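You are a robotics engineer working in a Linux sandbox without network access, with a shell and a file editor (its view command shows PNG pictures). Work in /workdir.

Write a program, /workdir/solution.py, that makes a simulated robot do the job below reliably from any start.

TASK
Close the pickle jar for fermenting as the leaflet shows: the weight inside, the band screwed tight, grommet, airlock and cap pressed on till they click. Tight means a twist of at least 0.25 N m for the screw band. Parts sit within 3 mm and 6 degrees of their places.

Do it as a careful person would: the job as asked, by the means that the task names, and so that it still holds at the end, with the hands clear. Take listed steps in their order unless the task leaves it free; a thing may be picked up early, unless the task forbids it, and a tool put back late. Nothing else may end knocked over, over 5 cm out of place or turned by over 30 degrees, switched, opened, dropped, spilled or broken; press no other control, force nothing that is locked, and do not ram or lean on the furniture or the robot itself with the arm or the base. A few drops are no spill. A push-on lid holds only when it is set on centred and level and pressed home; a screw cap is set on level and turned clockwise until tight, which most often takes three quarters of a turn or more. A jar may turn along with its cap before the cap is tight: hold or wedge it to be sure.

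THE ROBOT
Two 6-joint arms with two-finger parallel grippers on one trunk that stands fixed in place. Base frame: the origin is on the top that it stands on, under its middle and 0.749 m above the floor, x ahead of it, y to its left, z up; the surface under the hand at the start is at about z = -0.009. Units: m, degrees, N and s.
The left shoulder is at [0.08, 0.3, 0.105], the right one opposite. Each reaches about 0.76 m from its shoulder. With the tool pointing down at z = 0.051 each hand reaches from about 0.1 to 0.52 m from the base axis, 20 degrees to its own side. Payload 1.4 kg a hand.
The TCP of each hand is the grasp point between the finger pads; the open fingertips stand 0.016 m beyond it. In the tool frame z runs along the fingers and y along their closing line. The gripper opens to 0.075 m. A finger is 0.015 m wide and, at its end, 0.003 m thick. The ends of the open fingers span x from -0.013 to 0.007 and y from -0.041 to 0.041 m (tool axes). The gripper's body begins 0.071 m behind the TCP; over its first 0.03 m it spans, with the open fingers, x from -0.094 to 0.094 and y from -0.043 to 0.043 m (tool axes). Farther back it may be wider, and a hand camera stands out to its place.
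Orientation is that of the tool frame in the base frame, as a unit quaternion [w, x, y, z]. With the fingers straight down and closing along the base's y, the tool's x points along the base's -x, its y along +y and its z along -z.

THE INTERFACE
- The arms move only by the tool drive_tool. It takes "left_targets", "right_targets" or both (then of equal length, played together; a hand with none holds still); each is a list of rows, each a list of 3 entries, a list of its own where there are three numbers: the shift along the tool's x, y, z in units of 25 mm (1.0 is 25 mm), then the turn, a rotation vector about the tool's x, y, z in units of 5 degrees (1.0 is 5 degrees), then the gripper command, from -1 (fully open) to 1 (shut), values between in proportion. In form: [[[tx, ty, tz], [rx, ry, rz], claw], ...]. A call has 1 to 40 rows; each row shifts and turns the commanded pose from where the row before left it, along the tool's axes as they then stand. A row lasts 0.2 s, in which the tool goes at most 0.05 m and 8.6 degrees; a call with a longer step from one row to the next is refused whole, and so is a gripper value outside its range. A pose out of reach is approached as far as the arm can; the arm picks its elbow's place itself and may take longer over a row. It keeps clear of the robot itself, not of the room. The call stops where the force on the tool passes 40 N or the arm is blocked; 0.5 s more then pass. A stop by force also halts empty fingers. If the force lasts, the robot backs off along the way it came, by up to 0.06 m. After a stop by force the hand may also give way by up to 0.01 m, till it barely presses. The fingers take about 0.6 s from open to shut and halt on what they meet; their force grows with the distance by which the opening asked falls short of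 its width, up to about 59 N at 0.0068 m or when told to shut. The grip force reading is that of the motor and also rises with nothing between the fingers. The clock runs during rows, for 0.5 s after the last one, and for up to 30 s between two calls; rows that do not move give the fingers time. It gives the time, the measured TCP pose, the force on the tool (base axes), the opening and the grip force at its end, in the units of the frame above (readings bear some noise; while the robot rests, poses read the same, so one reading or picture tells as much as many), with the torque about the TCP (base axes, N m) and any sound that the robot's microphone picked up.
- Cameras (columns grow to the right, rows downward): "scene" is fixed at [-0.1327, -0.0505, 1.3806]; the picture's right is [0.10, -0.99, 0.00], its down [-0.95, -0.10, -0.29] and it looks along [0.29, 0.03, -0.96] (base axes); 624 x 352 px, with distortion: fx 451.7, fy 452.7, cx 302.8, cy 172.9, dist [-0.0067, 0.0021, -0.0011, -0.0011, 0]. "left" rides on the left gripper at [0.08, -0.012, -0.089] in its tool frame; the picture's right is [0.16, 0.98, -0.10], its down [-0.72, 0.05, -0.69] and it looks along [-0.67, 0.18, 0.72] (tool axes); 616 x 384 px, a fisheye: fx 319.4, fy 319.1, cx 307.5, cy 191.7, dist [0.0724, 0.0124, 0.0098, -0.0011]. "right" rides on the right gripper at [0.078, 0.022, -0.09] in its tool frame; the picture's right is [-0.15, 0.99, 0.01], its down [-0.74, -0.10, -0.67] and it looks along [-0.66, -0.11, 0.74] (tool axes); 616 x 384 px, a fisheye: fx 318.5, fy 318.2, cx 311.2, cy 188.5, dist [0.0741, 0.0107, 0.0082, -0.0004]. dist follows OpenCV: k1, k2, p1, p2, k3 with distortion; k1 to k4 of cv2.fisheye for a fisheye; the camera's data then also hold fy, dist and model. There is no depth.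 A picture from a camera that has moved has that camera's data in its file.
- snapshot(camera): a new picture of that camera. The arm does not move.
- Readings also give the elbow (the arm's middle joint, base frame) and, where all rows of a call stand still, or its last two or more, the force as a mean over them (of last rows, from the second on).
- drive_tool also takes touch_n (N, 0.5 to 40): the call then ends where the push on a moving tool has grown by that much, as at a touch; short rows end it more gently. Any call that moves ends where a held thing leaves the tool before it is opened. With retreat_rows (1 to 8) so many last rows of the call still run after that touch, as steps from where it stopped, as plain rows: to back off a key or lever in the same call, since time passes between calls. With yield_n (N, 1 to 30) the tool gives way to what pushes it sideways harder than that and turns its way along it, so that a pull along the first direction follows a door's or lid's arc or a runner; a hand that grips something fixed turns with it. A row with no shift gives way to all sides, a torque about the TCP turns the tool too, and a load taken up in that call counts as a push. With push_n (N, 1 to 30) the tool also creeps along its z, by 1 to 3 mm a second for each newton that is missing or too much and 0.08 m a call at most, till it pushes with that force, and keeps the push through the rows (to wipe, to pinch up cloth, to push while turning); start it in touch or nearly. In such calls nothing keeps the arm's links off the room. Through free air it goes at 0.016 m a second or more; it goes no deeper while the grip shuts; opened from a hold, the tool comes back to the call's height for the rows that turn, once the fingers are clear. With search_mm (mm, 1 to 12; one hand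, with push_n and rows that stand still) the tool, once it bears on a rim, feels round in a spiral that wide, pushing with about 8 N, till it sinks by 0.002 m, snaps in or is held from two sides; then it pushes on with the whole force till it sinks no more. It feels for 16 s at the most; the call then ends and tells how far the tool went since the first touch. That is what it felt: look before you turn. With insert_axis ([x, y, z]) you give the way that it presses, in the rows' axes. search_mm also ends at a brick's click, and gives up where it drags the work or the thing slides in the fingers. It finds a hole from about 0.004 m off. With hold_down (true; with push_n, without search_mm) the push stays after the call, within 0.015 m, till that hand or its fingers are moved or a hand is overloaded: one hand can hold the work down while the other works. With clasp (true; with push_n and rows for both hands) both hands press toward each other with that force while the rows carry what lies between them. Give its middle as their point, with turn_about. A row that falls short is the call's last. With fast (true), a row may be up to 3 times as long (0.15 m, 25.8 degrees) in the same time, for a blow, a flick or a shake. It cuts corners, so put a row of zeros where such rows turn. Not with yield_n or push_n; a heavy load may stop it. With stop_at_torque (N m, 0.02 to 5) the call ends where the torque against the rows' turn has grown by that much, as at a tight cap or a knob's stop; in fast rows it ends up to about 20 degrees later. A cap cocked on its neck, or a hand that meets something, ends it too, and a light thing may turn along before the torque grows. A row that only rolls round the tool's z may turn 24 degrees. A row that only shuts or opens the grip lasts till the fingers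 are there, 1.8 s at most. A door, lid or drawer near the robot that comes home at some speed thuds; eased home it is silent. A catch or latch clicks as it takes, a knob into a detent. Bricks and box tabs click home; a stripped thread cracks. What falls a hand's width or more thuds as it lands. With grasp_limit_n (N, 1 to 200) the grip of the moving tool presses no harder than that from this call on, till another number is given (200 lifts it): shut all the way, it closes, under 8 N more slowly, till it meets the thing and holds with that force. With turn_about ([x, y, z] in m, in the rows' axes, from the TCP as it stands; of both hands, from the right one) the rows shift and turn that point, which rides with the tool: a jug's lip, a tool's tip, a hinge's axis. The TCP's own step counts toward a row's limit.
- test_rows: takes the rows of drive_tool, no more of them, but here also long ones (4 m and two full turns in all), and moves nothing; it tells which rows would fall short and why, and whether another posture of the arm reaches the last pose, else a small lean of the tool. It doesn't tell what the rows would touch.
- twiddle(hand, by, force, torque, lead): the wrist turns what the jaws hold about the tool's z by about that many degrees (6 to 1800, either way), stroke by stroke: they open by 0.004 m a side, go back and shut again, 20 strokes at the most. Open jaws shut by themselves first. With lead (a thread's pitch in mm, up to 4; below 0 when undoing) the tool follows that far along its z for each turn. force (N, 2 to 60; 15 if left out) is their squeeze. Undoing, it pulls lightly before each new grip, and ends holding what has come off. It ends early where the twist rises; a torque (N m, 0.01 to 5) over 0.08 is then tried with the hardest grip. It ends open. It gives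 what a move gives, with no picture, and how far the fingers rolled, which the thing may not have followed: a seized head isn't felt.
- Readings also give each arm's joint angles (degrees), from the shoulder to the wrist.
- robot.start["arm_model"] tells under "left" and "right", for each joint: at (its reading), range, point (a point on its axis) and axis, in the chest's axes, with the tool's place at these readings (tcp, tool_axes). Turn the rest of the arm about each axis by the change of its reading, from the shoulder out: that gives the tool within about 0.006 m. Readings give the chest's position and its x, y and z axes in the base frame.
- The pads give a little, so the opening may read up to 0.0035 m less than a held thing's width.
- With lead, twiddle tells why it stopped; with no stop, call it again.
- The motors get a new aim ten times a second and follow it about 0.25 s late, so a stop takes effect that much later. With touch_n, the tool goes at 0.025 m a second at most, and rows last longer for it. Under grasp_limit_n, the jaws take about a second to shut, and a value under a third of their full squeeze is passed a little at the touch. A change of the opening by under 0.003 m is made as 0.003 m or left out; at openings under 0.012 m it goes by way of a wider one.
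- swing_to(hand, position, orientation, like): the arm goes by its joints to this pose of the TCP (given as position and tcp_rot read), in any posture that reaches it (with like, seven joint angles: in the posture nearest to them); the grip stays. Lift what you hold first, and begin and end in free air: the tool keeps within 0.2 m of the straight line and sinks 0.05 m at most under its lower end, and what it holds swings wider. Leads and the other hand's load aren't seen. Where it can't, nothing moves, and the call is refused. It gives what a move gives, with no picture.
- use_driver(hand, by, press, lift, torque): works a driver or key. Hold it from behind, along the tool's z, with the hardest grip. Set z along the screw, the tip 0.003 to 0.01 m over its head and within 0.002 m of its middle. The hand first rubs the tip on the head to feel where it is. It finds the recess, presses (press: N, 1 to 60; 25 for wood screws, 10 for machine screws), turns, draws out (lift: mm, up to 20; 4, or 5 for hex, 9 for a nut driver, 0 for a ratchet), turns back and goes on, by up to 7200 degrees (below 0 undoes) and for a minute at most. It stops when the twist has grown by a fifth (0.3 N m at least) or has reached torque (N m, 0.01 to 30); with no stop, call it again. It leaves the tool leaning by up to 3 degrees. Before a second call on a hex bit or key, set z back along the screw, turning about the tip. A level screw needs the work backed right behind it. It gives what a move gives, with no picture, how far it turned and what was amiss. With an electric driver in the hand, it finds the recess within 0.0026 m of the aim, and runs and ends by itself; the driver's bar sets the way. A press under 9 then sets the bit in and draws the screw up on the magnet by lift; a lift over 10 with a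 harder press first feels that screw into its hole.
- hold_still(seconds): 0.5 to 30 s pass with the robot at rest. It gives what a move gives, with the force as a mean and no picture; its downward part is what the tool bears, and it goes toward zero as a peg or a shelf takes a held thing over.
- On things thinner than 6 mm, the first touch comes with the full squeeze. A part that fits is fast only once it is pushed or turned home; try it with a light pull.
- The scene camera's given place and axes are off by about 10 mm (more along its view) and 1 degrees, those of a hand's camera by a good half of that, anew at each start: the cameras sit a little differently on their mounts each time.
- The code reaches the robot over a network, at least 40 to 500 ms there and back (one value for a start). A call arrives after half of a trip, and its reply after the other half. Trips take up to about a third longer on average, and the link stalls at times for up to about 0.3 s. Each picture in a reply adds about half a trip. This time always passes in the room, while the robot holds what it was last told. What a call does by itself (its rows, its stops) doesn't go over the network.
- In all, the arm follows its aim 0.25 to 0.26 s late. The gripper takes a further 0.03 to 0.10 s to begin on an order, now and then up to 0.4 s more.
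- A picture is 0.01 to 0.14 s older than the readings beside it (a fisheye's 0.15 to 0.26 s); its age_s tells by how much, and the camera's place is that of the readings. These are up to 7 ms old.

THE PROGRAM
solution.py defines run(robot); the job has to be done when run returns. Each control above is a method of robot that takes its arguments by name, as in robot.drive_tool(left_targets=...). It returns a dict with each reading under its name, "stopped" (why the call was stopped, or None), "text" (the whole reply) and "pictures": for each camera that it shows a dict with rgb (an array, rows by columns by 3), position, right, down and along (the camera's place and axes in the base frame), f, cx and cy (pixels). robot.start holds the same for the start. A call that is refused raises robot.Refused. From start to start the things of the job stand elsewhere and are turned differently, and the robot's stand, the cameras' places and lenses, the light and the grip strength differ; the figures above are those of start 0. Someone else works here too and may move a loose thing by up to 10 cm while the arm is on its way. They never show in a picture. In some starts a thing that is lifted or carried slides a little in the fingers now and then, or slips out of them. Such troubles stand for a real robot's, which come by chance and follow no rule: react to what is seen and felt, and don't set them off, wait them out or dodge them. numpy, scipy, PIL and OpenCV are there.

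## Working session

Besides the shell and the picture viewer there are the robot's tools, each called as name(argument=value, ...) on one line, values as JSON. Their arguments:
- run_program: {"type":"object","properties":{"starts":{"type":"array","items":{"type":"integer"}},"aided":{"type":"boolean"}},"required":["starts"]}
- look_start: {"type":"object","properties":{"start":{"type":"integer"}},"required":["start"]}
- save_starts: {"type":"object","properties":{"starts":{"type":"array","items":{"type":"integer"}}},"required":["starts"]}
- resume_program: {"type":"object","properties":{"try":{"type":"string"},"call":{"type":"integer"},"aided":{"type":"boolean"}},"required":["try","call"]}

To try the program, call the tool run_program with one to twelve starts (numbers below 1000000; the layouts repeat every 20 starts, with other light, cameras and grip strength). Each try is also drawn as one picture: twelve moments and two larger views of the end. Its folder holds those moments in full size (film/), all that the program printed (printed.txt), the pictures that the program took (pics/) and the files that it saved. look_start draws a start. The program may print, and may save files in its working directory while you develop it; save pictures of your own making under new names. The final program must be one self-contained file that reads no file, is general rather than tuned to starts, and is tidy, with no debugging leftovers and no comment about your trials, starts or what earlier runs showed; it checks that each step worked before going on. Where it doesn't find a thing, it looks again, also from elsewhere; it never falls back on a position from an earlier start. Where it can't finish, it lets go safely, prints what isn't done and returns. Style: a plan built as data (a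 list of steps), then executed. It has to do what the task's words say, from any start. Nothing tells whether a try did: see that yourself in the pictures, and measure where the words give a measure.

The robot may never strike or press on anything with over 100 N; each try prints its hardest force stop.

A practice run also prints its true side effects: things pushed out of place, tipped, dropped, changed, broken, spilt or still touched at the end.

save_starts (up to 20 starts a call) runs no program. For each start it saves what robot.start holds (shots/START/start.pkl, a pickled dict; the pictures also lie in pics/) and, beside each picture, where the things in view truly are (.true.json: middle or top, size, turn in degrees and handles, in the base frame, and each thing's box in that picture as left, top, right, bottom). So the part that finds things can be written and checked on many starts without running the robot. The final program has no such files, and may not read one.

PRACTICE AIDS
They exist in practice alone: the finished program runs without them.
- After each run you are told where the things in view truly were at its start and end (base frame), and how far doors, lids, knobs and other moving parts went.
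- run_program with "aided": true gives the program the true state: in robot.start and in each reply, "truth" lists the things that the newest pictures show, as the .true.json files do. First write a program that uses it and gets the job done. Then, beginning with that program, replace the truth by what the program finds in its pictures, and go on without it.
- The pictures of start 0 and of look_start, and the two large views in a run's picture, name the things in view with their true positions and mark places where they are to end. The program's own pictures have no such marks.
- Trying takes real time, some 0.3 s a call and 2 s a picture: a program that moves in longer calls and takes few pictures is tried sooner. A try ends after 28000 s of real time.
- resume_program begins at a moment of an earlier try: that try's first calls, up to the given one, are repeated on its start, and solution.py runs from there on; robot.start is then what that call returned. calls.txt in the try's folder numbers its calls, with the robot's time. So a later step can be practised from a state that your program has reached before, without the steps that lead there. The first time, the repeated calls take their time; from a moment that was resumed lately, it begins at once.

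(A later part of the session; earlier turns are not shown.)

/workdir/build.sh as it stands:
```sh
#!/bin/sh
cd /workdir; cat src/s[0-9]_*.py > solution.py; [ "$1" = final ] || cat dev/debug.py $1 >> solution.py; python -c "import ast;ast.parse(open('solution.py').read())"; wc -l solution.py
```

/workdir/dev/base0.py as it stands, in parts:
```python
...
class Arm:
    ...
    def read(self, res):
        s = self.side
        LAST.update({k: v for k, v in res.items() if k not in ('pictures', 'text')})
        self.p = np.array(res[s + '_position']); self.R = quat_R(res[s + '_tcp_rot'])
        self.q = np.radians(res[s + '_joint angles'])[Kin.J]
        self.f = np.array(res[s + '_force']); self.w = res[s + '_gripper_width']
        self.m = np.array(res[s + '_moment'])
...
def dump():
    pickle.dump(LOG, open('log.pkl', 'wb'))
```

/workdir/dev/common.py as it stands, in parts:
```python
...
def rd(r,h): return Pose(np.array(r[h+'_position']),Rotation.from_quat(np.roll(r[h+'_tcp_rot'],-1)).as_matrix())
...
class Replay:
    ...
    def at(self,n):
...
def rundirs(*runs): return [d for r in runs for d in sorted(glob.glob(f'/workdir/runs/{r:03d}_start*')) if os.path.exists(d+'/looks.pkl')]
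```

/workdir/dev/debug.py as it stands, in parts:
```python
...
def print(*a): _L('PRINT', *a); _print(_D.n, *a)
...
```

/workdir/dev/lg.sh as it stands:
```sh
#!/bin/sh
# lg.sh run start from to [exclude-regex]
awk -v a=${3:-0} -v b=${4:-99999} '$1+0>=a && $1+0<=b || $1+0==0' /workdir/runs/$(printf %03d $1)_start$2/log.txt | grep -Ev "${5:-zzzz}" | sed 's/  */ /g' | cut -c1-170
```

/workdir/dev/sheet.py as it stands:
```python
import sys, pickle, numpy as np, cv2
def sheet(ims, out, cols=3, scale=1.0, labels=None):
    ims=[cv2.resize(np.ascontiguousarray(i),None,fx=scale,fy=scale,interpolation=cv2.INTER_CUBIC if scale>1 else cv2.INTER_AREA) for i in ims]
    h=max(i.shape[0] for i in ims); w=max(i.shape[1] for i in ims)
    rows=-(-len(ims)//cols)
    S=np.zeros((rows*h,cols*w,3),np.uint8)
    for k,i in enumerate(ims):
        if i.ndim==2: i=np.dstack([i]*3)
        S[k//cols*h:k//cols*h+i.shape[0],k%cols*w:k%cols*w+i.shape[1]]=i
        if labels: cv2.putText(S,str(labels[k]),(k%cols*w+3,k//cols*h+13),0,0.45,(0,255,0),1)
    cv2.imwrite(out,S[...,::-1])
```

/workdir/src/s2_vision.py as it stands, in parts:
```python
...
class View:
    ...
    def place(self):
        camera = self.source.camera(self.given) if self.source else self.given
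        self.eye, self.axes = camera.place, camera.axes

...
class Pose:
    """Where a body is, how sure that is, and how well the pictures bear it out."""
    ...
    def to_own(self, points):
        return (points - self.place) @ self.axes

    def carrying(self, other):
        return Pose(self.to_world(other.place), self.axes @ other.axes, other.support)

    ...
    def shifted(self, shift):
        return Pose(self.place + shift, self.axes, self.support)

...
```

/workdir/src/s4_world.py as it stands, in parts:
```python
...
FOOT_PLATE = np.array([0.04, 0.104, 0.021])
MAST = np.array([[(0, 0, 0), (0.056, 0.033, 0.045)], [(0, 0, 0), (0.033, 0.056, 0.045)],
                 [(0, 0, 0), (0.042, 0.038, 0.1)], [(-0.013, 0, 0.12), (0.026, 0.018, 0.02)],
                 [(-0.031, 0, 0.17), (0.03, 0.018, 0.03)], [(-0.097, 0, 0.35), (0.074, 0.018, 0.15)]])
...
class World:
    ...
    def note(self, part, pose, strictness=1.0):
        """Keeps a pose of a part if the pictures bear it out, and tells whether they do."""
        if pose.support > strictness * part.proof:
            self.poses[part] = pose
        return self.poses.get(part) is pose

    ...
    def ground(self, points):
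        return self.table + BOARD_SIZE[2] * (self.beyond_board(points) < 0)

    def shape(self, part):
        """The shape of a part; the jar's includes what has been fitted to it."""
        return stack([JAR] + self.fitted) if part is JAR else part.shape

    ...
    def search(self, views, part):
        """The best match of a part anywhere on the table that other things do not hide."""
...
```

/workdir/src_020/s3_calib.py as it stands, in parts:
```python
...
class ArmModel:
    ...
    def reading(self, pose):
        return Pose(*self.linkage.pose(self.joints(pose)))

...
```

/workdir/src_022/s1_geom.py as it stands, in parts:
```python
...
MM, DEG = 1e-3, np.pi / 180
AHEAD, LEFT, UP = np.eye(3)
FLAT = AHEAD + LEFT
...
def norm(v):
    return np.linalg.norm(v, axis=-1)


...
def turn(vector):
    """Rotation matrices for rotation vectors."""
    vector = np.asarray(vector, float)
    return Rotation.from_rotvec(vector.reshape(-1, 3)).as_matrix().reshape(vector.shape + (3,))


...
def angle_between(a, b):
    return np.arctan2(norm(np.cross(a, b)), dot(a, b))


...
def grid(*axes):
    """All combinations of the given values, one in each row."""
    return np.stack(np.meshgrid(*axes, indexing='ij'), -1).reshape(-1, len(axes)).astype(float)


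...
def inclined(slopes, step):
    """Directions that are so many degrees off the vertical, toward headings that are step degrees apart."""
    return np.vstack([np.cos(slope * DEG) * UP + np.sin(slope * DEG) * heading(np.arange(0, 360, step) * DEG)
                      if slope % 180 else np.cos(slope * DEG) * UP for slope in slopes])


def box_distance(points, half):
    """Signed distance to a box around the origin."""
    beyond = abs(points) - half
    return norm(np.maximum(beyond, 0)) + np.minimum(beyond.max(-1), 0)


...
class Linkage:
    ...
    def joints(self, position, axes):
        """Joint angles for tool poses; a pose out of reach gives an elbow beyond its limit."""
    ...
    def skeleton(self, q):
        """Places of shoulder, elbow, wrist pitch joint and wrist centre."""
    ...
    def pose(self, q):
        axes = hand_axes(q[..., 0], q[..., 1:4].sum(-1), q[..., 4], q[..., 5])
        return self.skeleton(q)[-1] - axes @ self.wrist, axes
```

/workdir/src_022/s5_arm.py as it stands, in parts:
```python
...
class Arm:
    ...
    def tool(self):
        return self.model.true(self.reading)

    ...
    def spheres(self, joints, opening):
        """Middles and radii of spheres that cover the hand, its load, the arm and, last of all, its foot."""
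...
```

View /workdir/v/a.png

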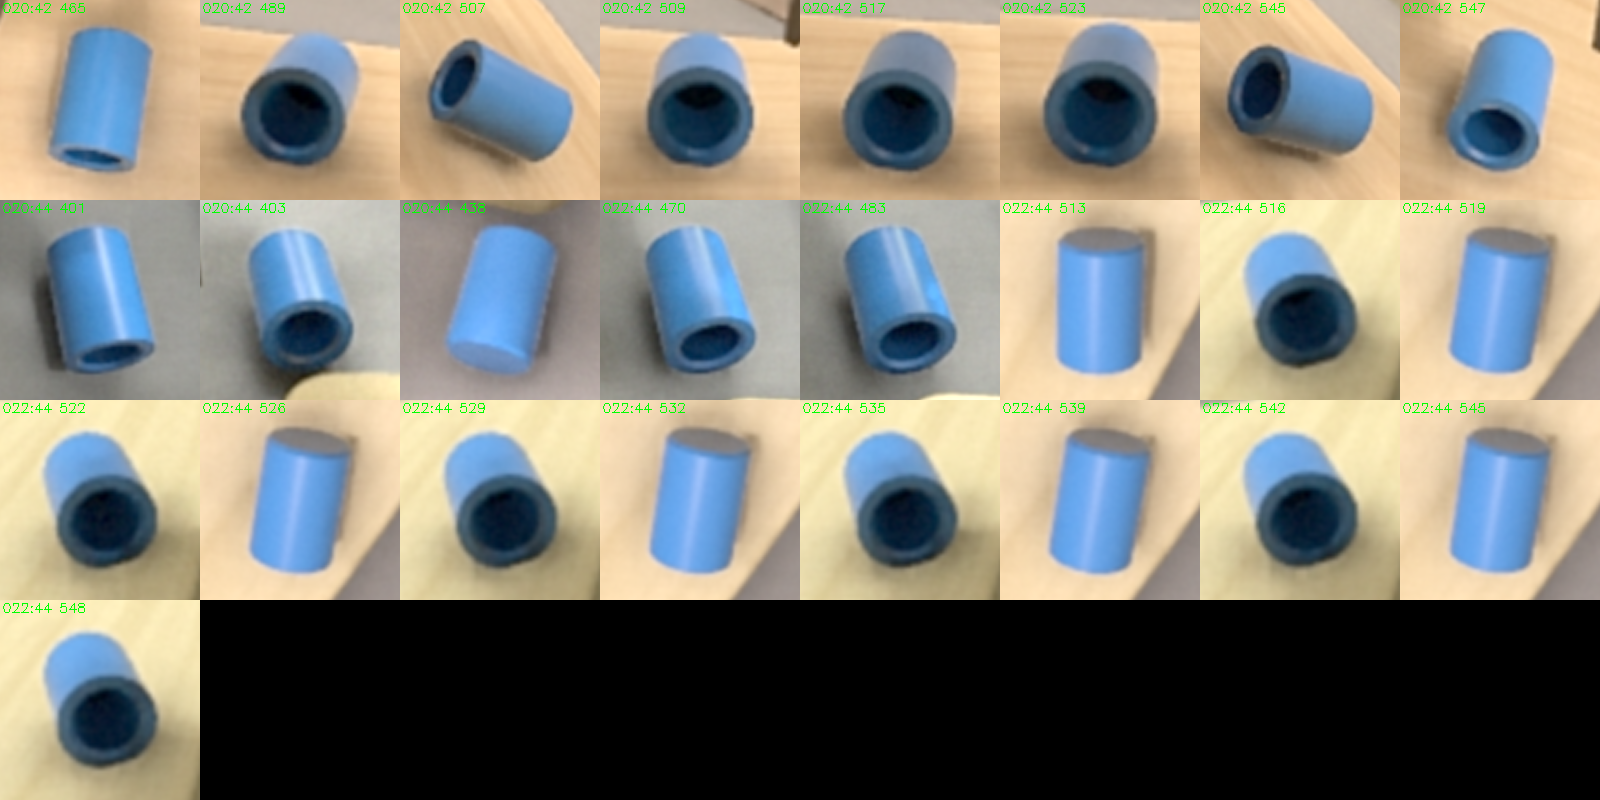

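```bash
cd /workdir; cp solution.py dev/solution_022.py; cat > solution.py <<'E'
import numpy as np, pickle
def run(robot):
    rng=np.random.default_rng(0); out=[]
    st={k:v for k,v in robot.start.items() if k!='pictures'}
    for i in range(500):
        t=rng.uniform(-1,1,3)*[.07,.07,.04]+[0,0,.025]; r=rng.uniform(-1,1,3)*[20,20,70]
        try: res=robot.test_rows(right_targets=[[(t/.025).tolist(),(r/5).tolist(),-1.0]])
        except robot.Refused as e: res={'text':'REFUSED '+str(e)}
        out.append((t,r,{k:v for k,v in res.items() if k!='pictures'}))
        if i<3: print(res)
    pickle.dump((st,out),open('probe.pkl','wb'))
E
sed -n '148,153p' runs/022_start53/calls.txt | cut -c1-120
```

```text
148 285.1 s swing_to
149 286.3 s drive_tool
150 286.4 s snapshot
151 288.2 s drive_tool
152 289.5 s swing_to
153 290.7 s drive_tool
```

resume_program(try="022_start53", call=150, aided=true)

```text
start 53: the program ran to its end; ended at 340 s after 500 calls; force stops 0; side effects: none; picture: runs/023_start53/film.png
truly, at the start (base frame, m): pickle jar middle [0.285, 0.157, 0.069], turned -104.0 degrees; glass weight middle [0.2, 0.036, 0.019], turned -171.0 degrees; sealing ring middle [0.368, 0.146, 0.011], turned -179.0 degrees; vented lid middle [0.147, 0.208, 0.012], turned -129.0 degrees; airlock float middle [0.2, -0.115, 0.007], turned 45.0 degrees; screw band middle [0.314, 0.378, 0.017], turned 154.0 degrees; grommet middle [0.38, 0.284, 0.014], turned 178.0 degrees; airlock middle [0.333, 0.045, 0.041], turned -90.0 degrees; airlock cap middle [0.391, -0.01, 0.013], turned 144.0 degrees; pickling board middle [0.282, 0.165, 0.008], turned -90.0 degrees; pickling leaflet middle [0.565, -0.044, 0.125], turned -88.0 degrees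; vinegar cruet middle [0.208, -0.631, 0.064], turned -87.0 degrees; cruet stand middle [0.326, -0.684, 0.007], turned -87.0 degrees
truly, at the end (base frame, m): pickle jar middle [0.269, 0.141, 0.069], turned -112.0 degrees; glass weight middle [0.27, 0.141, 0.117], turned -126.0 degrees; sealing ring middle [0.27, 0.141, 0.13], turned 63.0 degrees; vented lid middle [0.147, 0.208, 0.012], turned -129.0 degrees; screw band middle [0.314, 0.378, 0.017], turned 154.0 degrees; grommet middle [0.38, 0.284, 0.014], turned 178.0 degrees; airlock middle [0.333, 0.045, 0.041], turned -90.0 degrees; airlock cap middle [0.391, -0.01, 0.013], turned 144.0 degrees; pickling board middle [0.282, 0.165, 0.008], turned -90.0 degrees
 178.0, 'tilt': 0, 'foot_top_z': [0.007, 0.021]}, {'name': 'airlock', 'centre': [0.333, 0.045, 0.041], 'size': [0.032, 0.032, 0.059], 'yaw': -90.0, 'tilt': 0, 'foot_top_z': [0.011, 0.07]}, {'name': 'airlock cap', 'centre': [0.391, -0.01, 0.013], 'size': [0.039, 0.039, 0.012], 'yaw': 144.0, 'tilt': 0, 'foot_top_z': [0.007, 0.019]}, {'name': 'pickling board', 'centre': [0.282, 0.165, 0.008], 'size': [0.48, 0.28, 0.032], 'yaw': -90.0, 'tilt': 0, 'foot_top_z': [-0.008, 0.024]}], 'pictures': {}}
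{'stopped': None, 'text': "right hand would fall short: row 1 (row 1: the arm can't take that pose from this posture; short by 0.072 m and 16.0 degrees; no clear posture reaches the last pose from here; it does with the tool turned by [16.0, -24.0, -6.0] degrees about the base axes)", 'right hand would fall short': "row 1 (row 1: the arm can't take that pose from this posture; short by 0.072 m and 16.0 degrees; no clear posture reaches the last pose from here; it does with the tool turned by [16.0, -24.0, -6.0] degrees about the base axes)", 'truth': [{'name': 'pickle jar', 'centre': [0.269, 0.141, 0.069], 'size': [0.084, 0.084, 0.124], 'yaw': -112.0, 'tilt': 0, 'foot_top_z': [0.007, 0.131]}, {'name': 'glass weight', 'centre': [0.27, 0.141, 0.117], 'size': [0.043, 0.043, 0.023], 'yaw': -126.0, 'tilt': 0, 'foot_top_z': [0.105, 0.128]}, {'name': 'sealing ring', 'centre': [0.27, 0.141, 0.13], 'size': [0.053, 0.053, 0.008], 'yaw': 63.0, 'tilt': 0, 'foot_top_z': [0.126, 0.134]}, {'name': 'vented lid', 'centre': [0.147, 0.208, 0.012], 'size': [0.053, 0.054, 0.009], 'yaw': -129.0, 'tilt': 0, 'foot_top_z': [0.007, 0.016]}, {'name': 'airlock float', 'centre': [0.2, -0.115, 0.007], 'size': [0.021, 0.021, 0.03], 'yaw': 45.0, 'tilt': 0, 'foot_top_z': [-0.008, 0.022]}, {'name': 'screw band', 'centre': [0.314, 0.378, 0.017], 'size': [0.061, 0.062, 0.02], 'yaw': 154.0, 'tilt': 0, 'foot_top_z': [0.007, 0.027]}, {'name': 'grommet', 'centre': [0.38, 0.284, 0.014], 'size': [0.021, 0.022, 0.014], 'yaw': 178.0, 'tilt': 0, 'foot_top_z': [0.007, 0.021]}, {'name': 'airlock', 'centre': [0.333, 0.045, 0.041], 'size': [0.032, 0.032, 0.059], 'yaw': -90.0, 'tilt': 0, 'foot_top_z': [0.011, 0.07]}, {'name': 'airlock cap', 'centre': [0.391, -0.01, 0.013], 'size': [0.039, 0.039, 0.012], 'yaw': 144.0, 'tilt':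 0, 'foot_top_z': [0.007, 0.019]}, {'name': 'pickling board', 'centre': [0.282, 0.165, 0.008], 'size': [0.48, 0.28, 0.032], 'yaw': -90.0, 'tilt': 0, 'foot_top_z': [-0.008, 0.024]}], 'pictures': {}}
```

```bash
cd /workdir; ./build.sh; cd dev; cat > t15.py <<'E'
exec(open('common.py').read())
import re,collections
st,out=pickle.load(open('/workdir/runs/023_start53/probe.pkl','rb'))
R=Replay(22,53); J=R.job
for a in J.arms: a.note(R.rec[149][2])
a=J.arms[1]; o=J.arms[0]; aim=a.reading.shifted(np.array([0,0,.010]))
C=collections.Counter(); rows=[]
for t,r,res in out:
    tx=res['text']; m=re.search(r"row 1: (.*?); short by ([\d.]+) m and ([\d.]+) deg",tx); why=m[1] if m else 'ok'; C[why]+=1
    f=1 if not m else 1-float(m[2])/norm(t)
    if why!='ok' and 'meet' not in why: continue
    p=aim.carrying(Pose(f*t,turn(f*r*DEG))); q=a.model.joints(p); mid,rad=a.spheres(q,.075); m2,r2=o.spheres(o.joints,o.width)
    g=[(box_distance(mid-o.model.linkage.base,FOOT_PLATE)-rad).min(), (norm((mid-o.model.linkage.base)*FLAT)-rad).min(), (cdist(mid,m2)-rad[:,None]-r2).min(), min((box_distance(mid-c,h)-rad).min() for c,h in MAST)]
    rows.append((why,np.degrees(q),p.place*1e3,np.array(g)*1e3,a.model.skeleton(q)))
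print(C)
for w in set(r[0] for r in rows):
    X=np.array([np.r_[r[1],r[2],r[3]] for r in rows if r[0]==w]); print(w); print(np.percentile(X,[0,10,50,90,100],axis=0).round())
pickle.dump(rows,open('probe_rows.pkl','wb'))
E
python t15.py; ./lg.sh 22 53 149 149
```

```text
2169 solution.py
Counter({'ok': 224, "the arm can't take that pose from this posture": 124, "the arm would meet the robot's body": 91, 'the arm would meet the other arm': 32, 'joint 4 at its end (1 is at the shoulder)': 28, 'joint 6 at its end (1 is at the shoulder)': 1})
ok
[[  62.   17. -105.  -22.  -13. -119.   57.  126.   13.    9.    0.   -9.  -11.]
 [  70.   33.  -82.    4.   -0. -105.  106.  163.   30.   27.   24.    9.   35.]
 [  77.   50.  -54.   30.   16.  -57.  153.  208.   71.   55.   68.   50.   80.]
 [  85.   65.  -22.   55.   33.    9.  193.  257.  108.   79.  115.   90.  111.]
 [  94.   74.    0.   72.   44.   25.  228.  284.  130.  107.  142.  114.  135.]]
the arm would meet the other arm
[[ 79.  25. -58. -11.   3. -86.  73. 207.  48.  25.   4.  -9.  51.]
 [ 80.  27. -40.  -5.   4. -73. 105. 216.  72.  35.  10.  -1.  56.]
 [ 83.  35. -20.   4.  11. -64. 127. 231.  86.  47.  24.   3.  68.]
 [ 85.  44.  -1.  24.  16. -16. 149. 264. 105.  56.  27.  10.  77.]
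 [ 86.  57.   0.  31.  25.   5. 157. 276. 111.  72.  31.  14.  93.]]
the arm would meet the robot's body
[[  77.   22.  -91.  -10.   -4. -107.   72.  181.   18.   18.   14.   -4.    9.]
 [  78.   34.  -52.    4.    6.  -62.  117.  208.   65.   29.   36.   18.   64.]
 [  81.   44.  -39.   18.   14.  -45.  131.  220.   81.   42.   49.   34.   79.]
 [  84.   51.  -18.   28.   20.  -28.  144.  232.   88.   46.   62.   47.   90.]
 [  88.   64.    0.   61.   30.  -18.  169.  243.   95.   46.   73.   62.  102.]]
 0 === look over the table t=0.0
 149 r n3 (145 194 70) e(0.1 0.4 -2.2) F(0 3 -0) Mz-0.04 w74.9 T(147 208 12) t0
```

```bash
cd /workdir/dev; cat > t16.py <<'E'
exec(open('common.py').read())
rows=pickle.load(open('probe_rows.pkl','rb'))
R=Replay(22,53); J=R.job; a=J.arms[1]
B=[r for r in rows if 'body' in r[0]]; O=[r for r in rows if r[0]=='ok']
def feat(r):
    q=np.radians(r[1]); p=a.model.pose(q); return p,a.spheres(q,.075)
im=np.full((700,1400,3),255,np.uint8)
for rs,c in((O,(0,160,0)),(B,(255,0,0))):
    for r in rs:
        p,(m,rad)=feat(r); d=box_distance(m-[.06,.3,0],FOOT_PLATE)-rad; i=d.argmin(); x=m[i]*1e3
        for k,(u,v) in enumerate(((x[0],x[1]),(x[1]-100,x[2]+100))): cv2.circle(im,(int(k*700+u*3),int(700-(v-100)*3)),int(2+rad[i]*200),c,1)
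cv2.imwrite('/workdir/v/a.png',im[...,::-1])
for r in B[::5]:
    p,(m,rad)=feat(r); d=box_distance(m-[.06,.3,0],FOOT_PLATE)-rad; i=d.argmin()
    print(r[1].round(),r[2].round(),r[3].round(),i,(m[i]*1e3).round())
E
python t16.py
```

```text
[ 81.  42. -37.  19.   8. -36.] [148. 227.  70.] [30. 48. 33. 82.] 38 [115. 211.  49.]
[ 79.  44. -37.  15.  19. -33.] [128. 212.  80.] [45. 59. 47. 90.] 38 [ 91. 198.  67.]
[ 85.  45. -47.  14.   8. -77.] [122. 195.  39.] [28. 16. -4. 61.] 39 [127. 237.  33.]
[ 82.  34. -18.   4.  11. -42.] [135. 228.  85.] [44. 41. 26. 74.] 38 [103. 208.  66.]
[ 78.  41. -33.  11.  25. -41.] [118. 213.  78.] [45. 61. 46. 93.] 38 [ 83. 193.  67.]
[ 81.  35. -21.   4.  12. -44.] [139. 220.  74.] [34. 47. 31. 78.] 38 [108. 199.  56.]
[ 80.  47. -43.  20.  16. -39.] [130. 215.  82.] [42. 60. 46. 86.] 38 [ 96. 197.  65.]
[ 79.  35. -21.   4.  16. -28.] [134. 214.  78.] [44. 48. 36. 86.] 38 [ 96. 202.  67.]
[ 83.  48. -47.  22.   8. -50.] [132. 215.  72.] [27. 48. 32. 72.] 38 [105. 192.  49.]
[ 78.  44. -38.  18.  17. -29.] [140. 219.  80.] [44. 57. 45. 94.] 38 [102. 208.  66.]
[ 79.  38. -28.   7.  18. -29.] [127. 207.  76.] [43. 54. 42. 90.] 38 [ 89. 193.  66.]
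[ 79.  55. -58.  32.  16. -21.] [122. 199.  80.] [45. 73. 62. 79.] 38 [ 83. 192.  67.]
[ 81.  44. -37.  17.  15. -54.] [136. 232.  85.] [41. 49. 29. 81.] 38 [110. 208.  63.]
[ 84.  30. -10.   2.   5. -47.] [132. 242.  90.] [44. 22.  7. 55.] 38 [105. 220.  67.]
[ 84.  54. -56.  30.   6. -46.] [130. 209.  76.] [29. 56. 41. 68.] 38 [103. 190.  51.]
[ 85.  39. -26.   8.   9. -55.] [117. 230.  91.] [45. 22.  4. 63.] 38 [ 94. 203.  68.]
[ 81.  50. -49.  25.  12. -43.] [134. 214.  82.] [38. 62. 48. 83.] 38 [103. 196.  61.]
[ 77.  22.  -0. -10.  20. -35.] [141. 209.  56.] [25. 56. 38. 73.] 38 [103. 190.  46.]
[ 82.  41. -35.  19.   8. -51.] [146. 243.  73.] [32. 39. 23. 76.] 37 [117. 225.  50.]
```

```bash
cd /workdir/dev; cat > t16.py <<'E'
exec(open('common.py').read())
from scipy.optimize import minimize
rows=pickle.load(open('probe_rows.pkl','rb'))
R=Replay(22,53); J=R.job; a=J.arms[1]
B=np.radians([r[1] for r in rows if 'body' in r[0]]); O=np.radians([r[1] for r in rows if r[0]=='ok'])
def pts(q):
    m,rad=a.spheres(q,.075); return m
PB,PO=pts(B),pts(O); res=[]
D=inclined(range(0,181,15),15)
for i in range(PB.shape[1]):
    b,o=PB[:,i]@D.T,PO[:,i]@D.T; th=np.median(b,0)
    sc=(o<th).mean(0); j=sc.argmin(); res.append((round(sc[j],2),i,D[j].round(2),(np.median(PB[:,i],0)*1e3).round(),(np.percentile(b[:,j],[10,50,90])*1e3).round()))
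for r in sorted(res,key=lambda r:r[0])[:8]: print(*r)
print(PB.shape)
im=np.full((700,1400,3),255,np.uint8)
for Q,c in((O,(0,160,0)),(B,(255,0,0))):
    for q in Q:
        x=a.model.pose(q).place*1e3
        for k,(u,v) in enumerate(((x[0],x[1]),(x[1]-100,x[2]+100))): cv2.circle(im,(int(k*700+u*3),int(700-(v-100)*3)),3,c,-1)
cv2.imwrite('/workdir/v/a.png',im[...,::-1])
E
python t16.py
```

```text
0.0 104 [0. 0. 1.] [  63. -280.  105.] [105. 105. 105.]
0.0 105 [0. 0. 1.] [  61. -290.   52.] [52. 52. 52.]
0.09 1 [ 0.25 -0.93  0.26] [131. 252. 196.] [-164. -152. -139.]
0.09 2 [ 0.48 -0.84  0.26] [104. 232. 193.] [-104.  -94.  -83.]
0.09 96 [-0.   -0.71 -0.71] [ 99. -48. 337.] [-205. -204. -195.]
0.1 95 [-0.   -0.71 -0.71] [107.   2. 331.] [-238. -235. -228.]
0.11 3 [ 0.71 -0.71  0.  ] [ 77. 211. 190.] [-107.  -94.  -80.]
0.11 93 [ 0.48 -0.84 -0.26] [122. 102. 320.] [-124. -110.  -96.]
(91, 106, 3)
```

View /workdir/v/a.png

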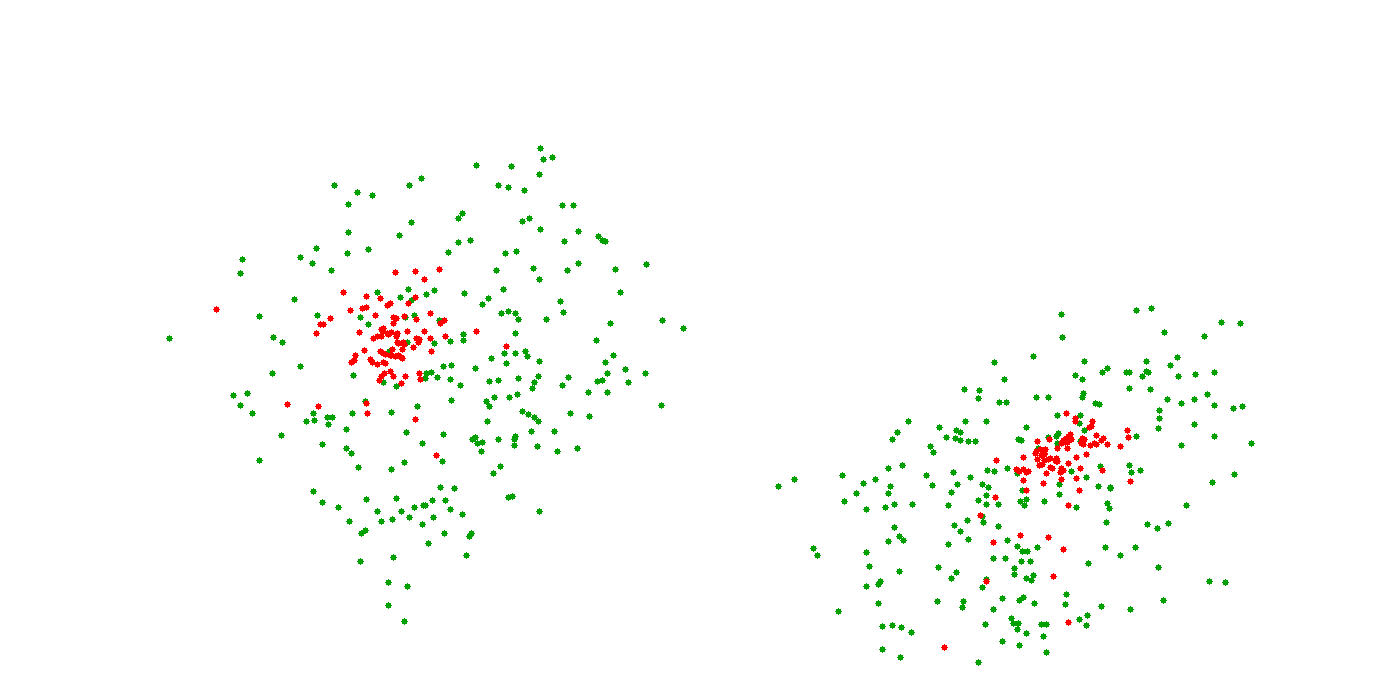

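```bash
cd /workdir/dev; cat > t16.py <<'E'
exec(open('common.py').read())
rows=pickle.load(open('probe_rows.pkl','rb'))
R=Replay(22,53); J=R.job; a=J.arms[1]
B=np.radians([r[1] for r in rows if 'body' in r[0]]); O=np.radians([r[1] for r in rows if r[0]=='ok'])
(PB,rad),(PO,_)=a.spheres(B,.075),a.spheres(O,.075); res=[]
for h in grid(np.arange(.03,.06,.004),np.arange(.09,.12,.005),np.arange(.04,.075,.004)):
    b,o=((box_distance(P-[.06,.3,0],h)-rad).min(1)*1e3 for P in(PB,PO))
    res.append((np.mean(abs(b-np.median(b))),h*1e3,np.percentile(b,[0,10,50,90,100]).round(1),np.sort(o)[:12].round()))
for r in sorted(res,key=lambda r:r[0])[:6]: print(*r)
E
python t16.py
```

```text
1.3320703320933291 [ 46. 105.  72.] [-9.1 -7.9 -5.6 -3.8 -0.6] [-8. -7. -7. -6. -6. -5. -5. -5. -4. -4. -4. -4.]
1.4662224805163449 [ 50. 105.  72.] [-10.9  -8.5  -6.2  -4.3  -0.6] [-10.  -8.  -8.  -8.  -7.  -6.  -6.  -5.  -5.  -5.  -5.  -5.]
1.4690273949570376 [ 42. 105.  72.] [-7.8 -6.5 -4.8 -1.   2. ] [-7. -6. -6. -6. -5. -4. -4. -4. -3. -3. -2. -2.]
1.4774261903786776 [ 42. 105.  68.] [-7.3 -4.7 -2.5  0.3  2.7] [-5. -4. -4. -3. -2. -1. -1. -1. -0. -0. -0.  0.]
1.4936020319323537 [ 42. 100.  68.] [-5.  -3.4 -1.4  1.   4.4] [-3. -3. -2. -1. -1. -1. -1. -0. -0. -0.  1.  1.]
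1.4938204031102857 [30. 90. 56.] [10.3 11.4 13.1 16.7 18.4] [11. 12. 12. 12. 13. 14. 14. 14. 15. 16. 16. 16.]
```

```bash
cd /workdir/dev; cat t_plan.py; cat t8.py
```

```text
exec(open('common.py').read())
class Fake:
    class Refused(Exception): pass
def world(s):
    global calibrate,spot_board
    M,V,T,b,G=calibrated(s); calibrate=lambda v,x:b; spot_board=lambda v:0; V=V[:11]
    W=World(V)
    for p in PARTS: W.note(p,W.search(V,p))
    return [(x.place,x.axes) for x in [W.board,W.leaflet]+[W.poses[p] for p in PARTS]]
def job(s):
    r=Fake(); r.start=survey_log(s)[0]; J=Job(r); E=pickle.load(open('cal.pkl','rb'))[s][0]
    for a in J.arms: a.model.errors=E[a.side]; a.reading=Pose(*a.model.linkage.pose(a.posture(PARKED)))
    W=J.world=World.__new__(World); W.board,W.leaflet,*P=[Pose(*x) for x in pickle.load(open('worlds.pkl','rb'))[s]]; W.table=W.board.place[2]-.015; W.fixtures=[(a.model.stand.to_world(a.model.linkage.base), FOOT_PLATE) for a in J.arms]+list(MAST); W.poses=dict(zip(PARTS,P)); W.fitted=[]
    return J
def one(s):
    J=job(s); W=J.world; t0=time.time(); out=[f'{s}']
    def take(p,foot=None):
        c,tool,a=min(((*J.choose_grip(a,p,foot),a) for a in J.arms),key=lambda x:x[0]); nm=p.name.split()[-1][:2]
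        if not np.isfinite(c): out.append(nm+':NONE'); return None
        o=J.other(a); J.park=lambda x,p=PARKED: setattr(x,"reading",Pose(*x.model.linkage.pose(x.posture(p)))); J.park(a); J.make_way(a,a.model.joints(tool))
        q=a.model.joints(tool); ok=J.route(a,a.model.joints(a.within_reach(tool.shifted(-.045*tool.axis)))) is not None
        h=W.poses.pop(p).seen_from(tool); a.load=p; a.hold=Pose(h.place,frame(h.axis)); a.width=p.grip.width
        out.append(f"{nm}:{a.side[0]}{np.arctan2(-h.axis[0],-h.axis[2])/DEG:.0f}"+(f'/c{c:.0f}' if c>7 else '')+('' if ok else '!ROUTE')); return a
    J.take=take; J.berth=float(os.environ.get("B",J.berth)); J.travel=lambda a,g: J.route(a,g) is None and out.append('!ROUTE2')
    for a in J.arms: a.settle=a.lower=lambda *x:0
    def let_go(a,t):
        P=t.carrying(a.hold); out.append(f'->{(P.place[:2]*100).round()}t{angle_between(P.axis,UP)/DEG:.0f}'.replace('.','')); W.poses[a.load]=W.resting(a.load.shape,P.at(a.load.shape.middle),UP if P.axis[2]>.9 else unit(P.axis*FLAT)); a.load=None
    J.let_go=let_go; J.examine=lambda *a:True
    try:
        out.append(str((W.poses[JAR].place[:2]*100).round()).replace('.','')); J.station_jar()
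        for st in PLAN[2:]:
            a=J.fetch(st.part,W.poses[JAR].at(st.part.seat+st.entry+.006)); a.load=None; W.fitted.append(st.part)
    except Setback as e: out.append('SETBACK '+str(e))
    print(*out,'%.0fs'%(time.time()-t0),flush=True)
if __name__=='__main__':
    if not os.path.exists('worlds.pkl'): pickle.dump(pmap(world,range(20)),open('worlds.pkl','wb'))
    pmap(one,[int(a) for a in sys.argv[1:]] or range(20))
exec(open('common.py').read())
for s,n in [(61,32),(61,37),(74,32),(74,42),(72,30),(72,40),(79,32),(79,36),(75,265),(78,31),(78,38),(77,83)]:
    R=Replay(22,s); L=[l for l in R.looks if l['n']<n][-1]; R.at(L); J=R.job; W=J.world; res=R.rec[n][2]
    for a in J.arms: a.note(res)
    a=[a for a in J.arms if f'{a.side}_targets' in R.rec[n][1]][0]
    m,r=a.spheres(a.joints,a.width); g=(m[:,2]-r-W.ground(m))[:-1]; i=np.argsort(g)[:3]
    print(s,n,a.side[0],a.force.round(),'incl %.0f'%(angle_between(a.tool.axis,-UP)/DEG),[((a.tool.to_own(m[k])*1e3).round().tolist(),round(r[k]*1e3),round(g[k]*1e3,1)) for k in i])
```

```bash
cd /workdir/dev; cat > t8.py <<'E'
exec(open('common.py').read())
for d in rundirs(22):
  R=Replay(d); last=-9
  for n,(nm,kw,res) in enumerate(R.rec):
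    if nm!='drive_tool' or isinstance(res,str) or n<28: continue
    side='left' if 'left_targets' in kw else 'right'; p=rd(res,side)
    if angle_between(p.axis,-UP)<40*DEG or norm(np.array(res.get(side+'_mean force',res[side+'_force'])))<11 or n-last<6: continue
    last=n; L=[l for l in R.looks if l['n']<n and l['world']] or [l for l in R.looks if l['world']][:1]; R.at(L[-1]); J=R.job; W=J.world
    for a in J.arms: a.note(res); a.load=None
    a=J.arms[side=='right']
    m,r=a.spheres(a.joints,a.width); g=(m[:,2]-r-W.ground(m))[:-1]; i=np.argsort(g)[:1].tolist()+[np.argmin(np.where(r[:-1]>.019,g,9))]
    print(R.name,n,side[0],a.force.round(),a.moment,'down in tool',(-a.tool.axes[2]).round(2),'tcp h %.0f'%((a.tool.place[2]-W.ground(a.tool.place))*1e3),[((a.tool.to_own(m[k])*1e3).round().astype(int).tolist(),round(r[k]*1e3),round(g[k]*1e3)) for k in i])
E
python t8.py
```

```text
022:61 33 r [ 9. -2. 11.] [-1.18 -0.95  0.64] down in tool [-0.77  0.01  0.64] tcp h 40 [([-72, 72, -90], 29, 12), ([-72, 72, -90], 29, 12)]
022:61 39 r [ 3. -2. 11.] [-1.38  0.09  0.31] down in tool [-0.76  0.    0.65] tcp h 22 [([-17, 33, 1], 3, 6), ([-72, 72, -90], 29, 12)]
022:72 31 r [-2.  9.  9.] [ 0.5   1.17 -0.42] down in tool [-0.76  0.01  0.65] tcp h 38 [([-72, 72, -90], 29, 12), ([-72, 72, -90], 29, 12)]
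022:74 33 r [-1. -3. 11.] [-0.79 -0.59 -0.16] down in tool [-0.77 -0.02  0.64] tcp h 50 [([-72, 0, -90], 29, 23), ([-72, 0, -90], 29, 23)]
022:75 43 l [-3.  5.  9.] [ 1.4   1.3  -0.19] down in tool [ 0.99 -0.    0.11] tcp h 89 [([67, -27, -81], 26, 5), ([67, -27, -81], 26, 5)]
022:75 79 l [-3.  4. 10.] [ 0.59  1.31 -0.29] down in tool [1.   0.01 0.08] tcp h 80 [([67, -27, -81], 26, 9), ([67, -27, -81], 26, 9)]
022:75 261 l [ 5.  2. 11.] [ 0.09 -1.47  0.6 ] down in tool [-0.68 -0.01  0.73] tcp h 25 [([-6, -39, 15], 2, 9), ([-72, -72, -90], 29, 12)]
022:77 84 l [-1.  6. 11.] [ 0.41 -1.21  0.75] down in tool [-0.7   0.01  0.72] tcp h 25 [([-6, 39, 14], 2, 9), ([-72, 72, -90], 29, 25)]
022:77 634 r [-1. -2. 11.] [-0.23  0.18  0.01] down in tool [ 0.67 -0.    0.74] tcp h 173 [([297, -4, -161], 45, 65), ([297, -4, -161], 45, 65)]
022:78 32 l [-10.   1.  17.] [-1.55  1.31 -0.93] down in tool [-0.69 -0.    0.72] tcp h 25 [([-6, -22, 15], 2, 9), ([-72, 72, -90], 29, 12)]
022:78 39 r [ 3. -7.  9.] [-1.2   0.16  0.28] down in tool [-0.76  0.01  0.64] tcp h 39 [([-11, 32, 8], 2, 8), ([-72, 72, -90], 29, 13)]
022:79 37 l [ 4. -7. 11.] [-1.38 -0.41  0.16] down in tool [-0.7   0.    0.72] tcp h 28 [([-6, 38, 15], 2, 12), ([-72, 72, -90], 29, 13)]
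```

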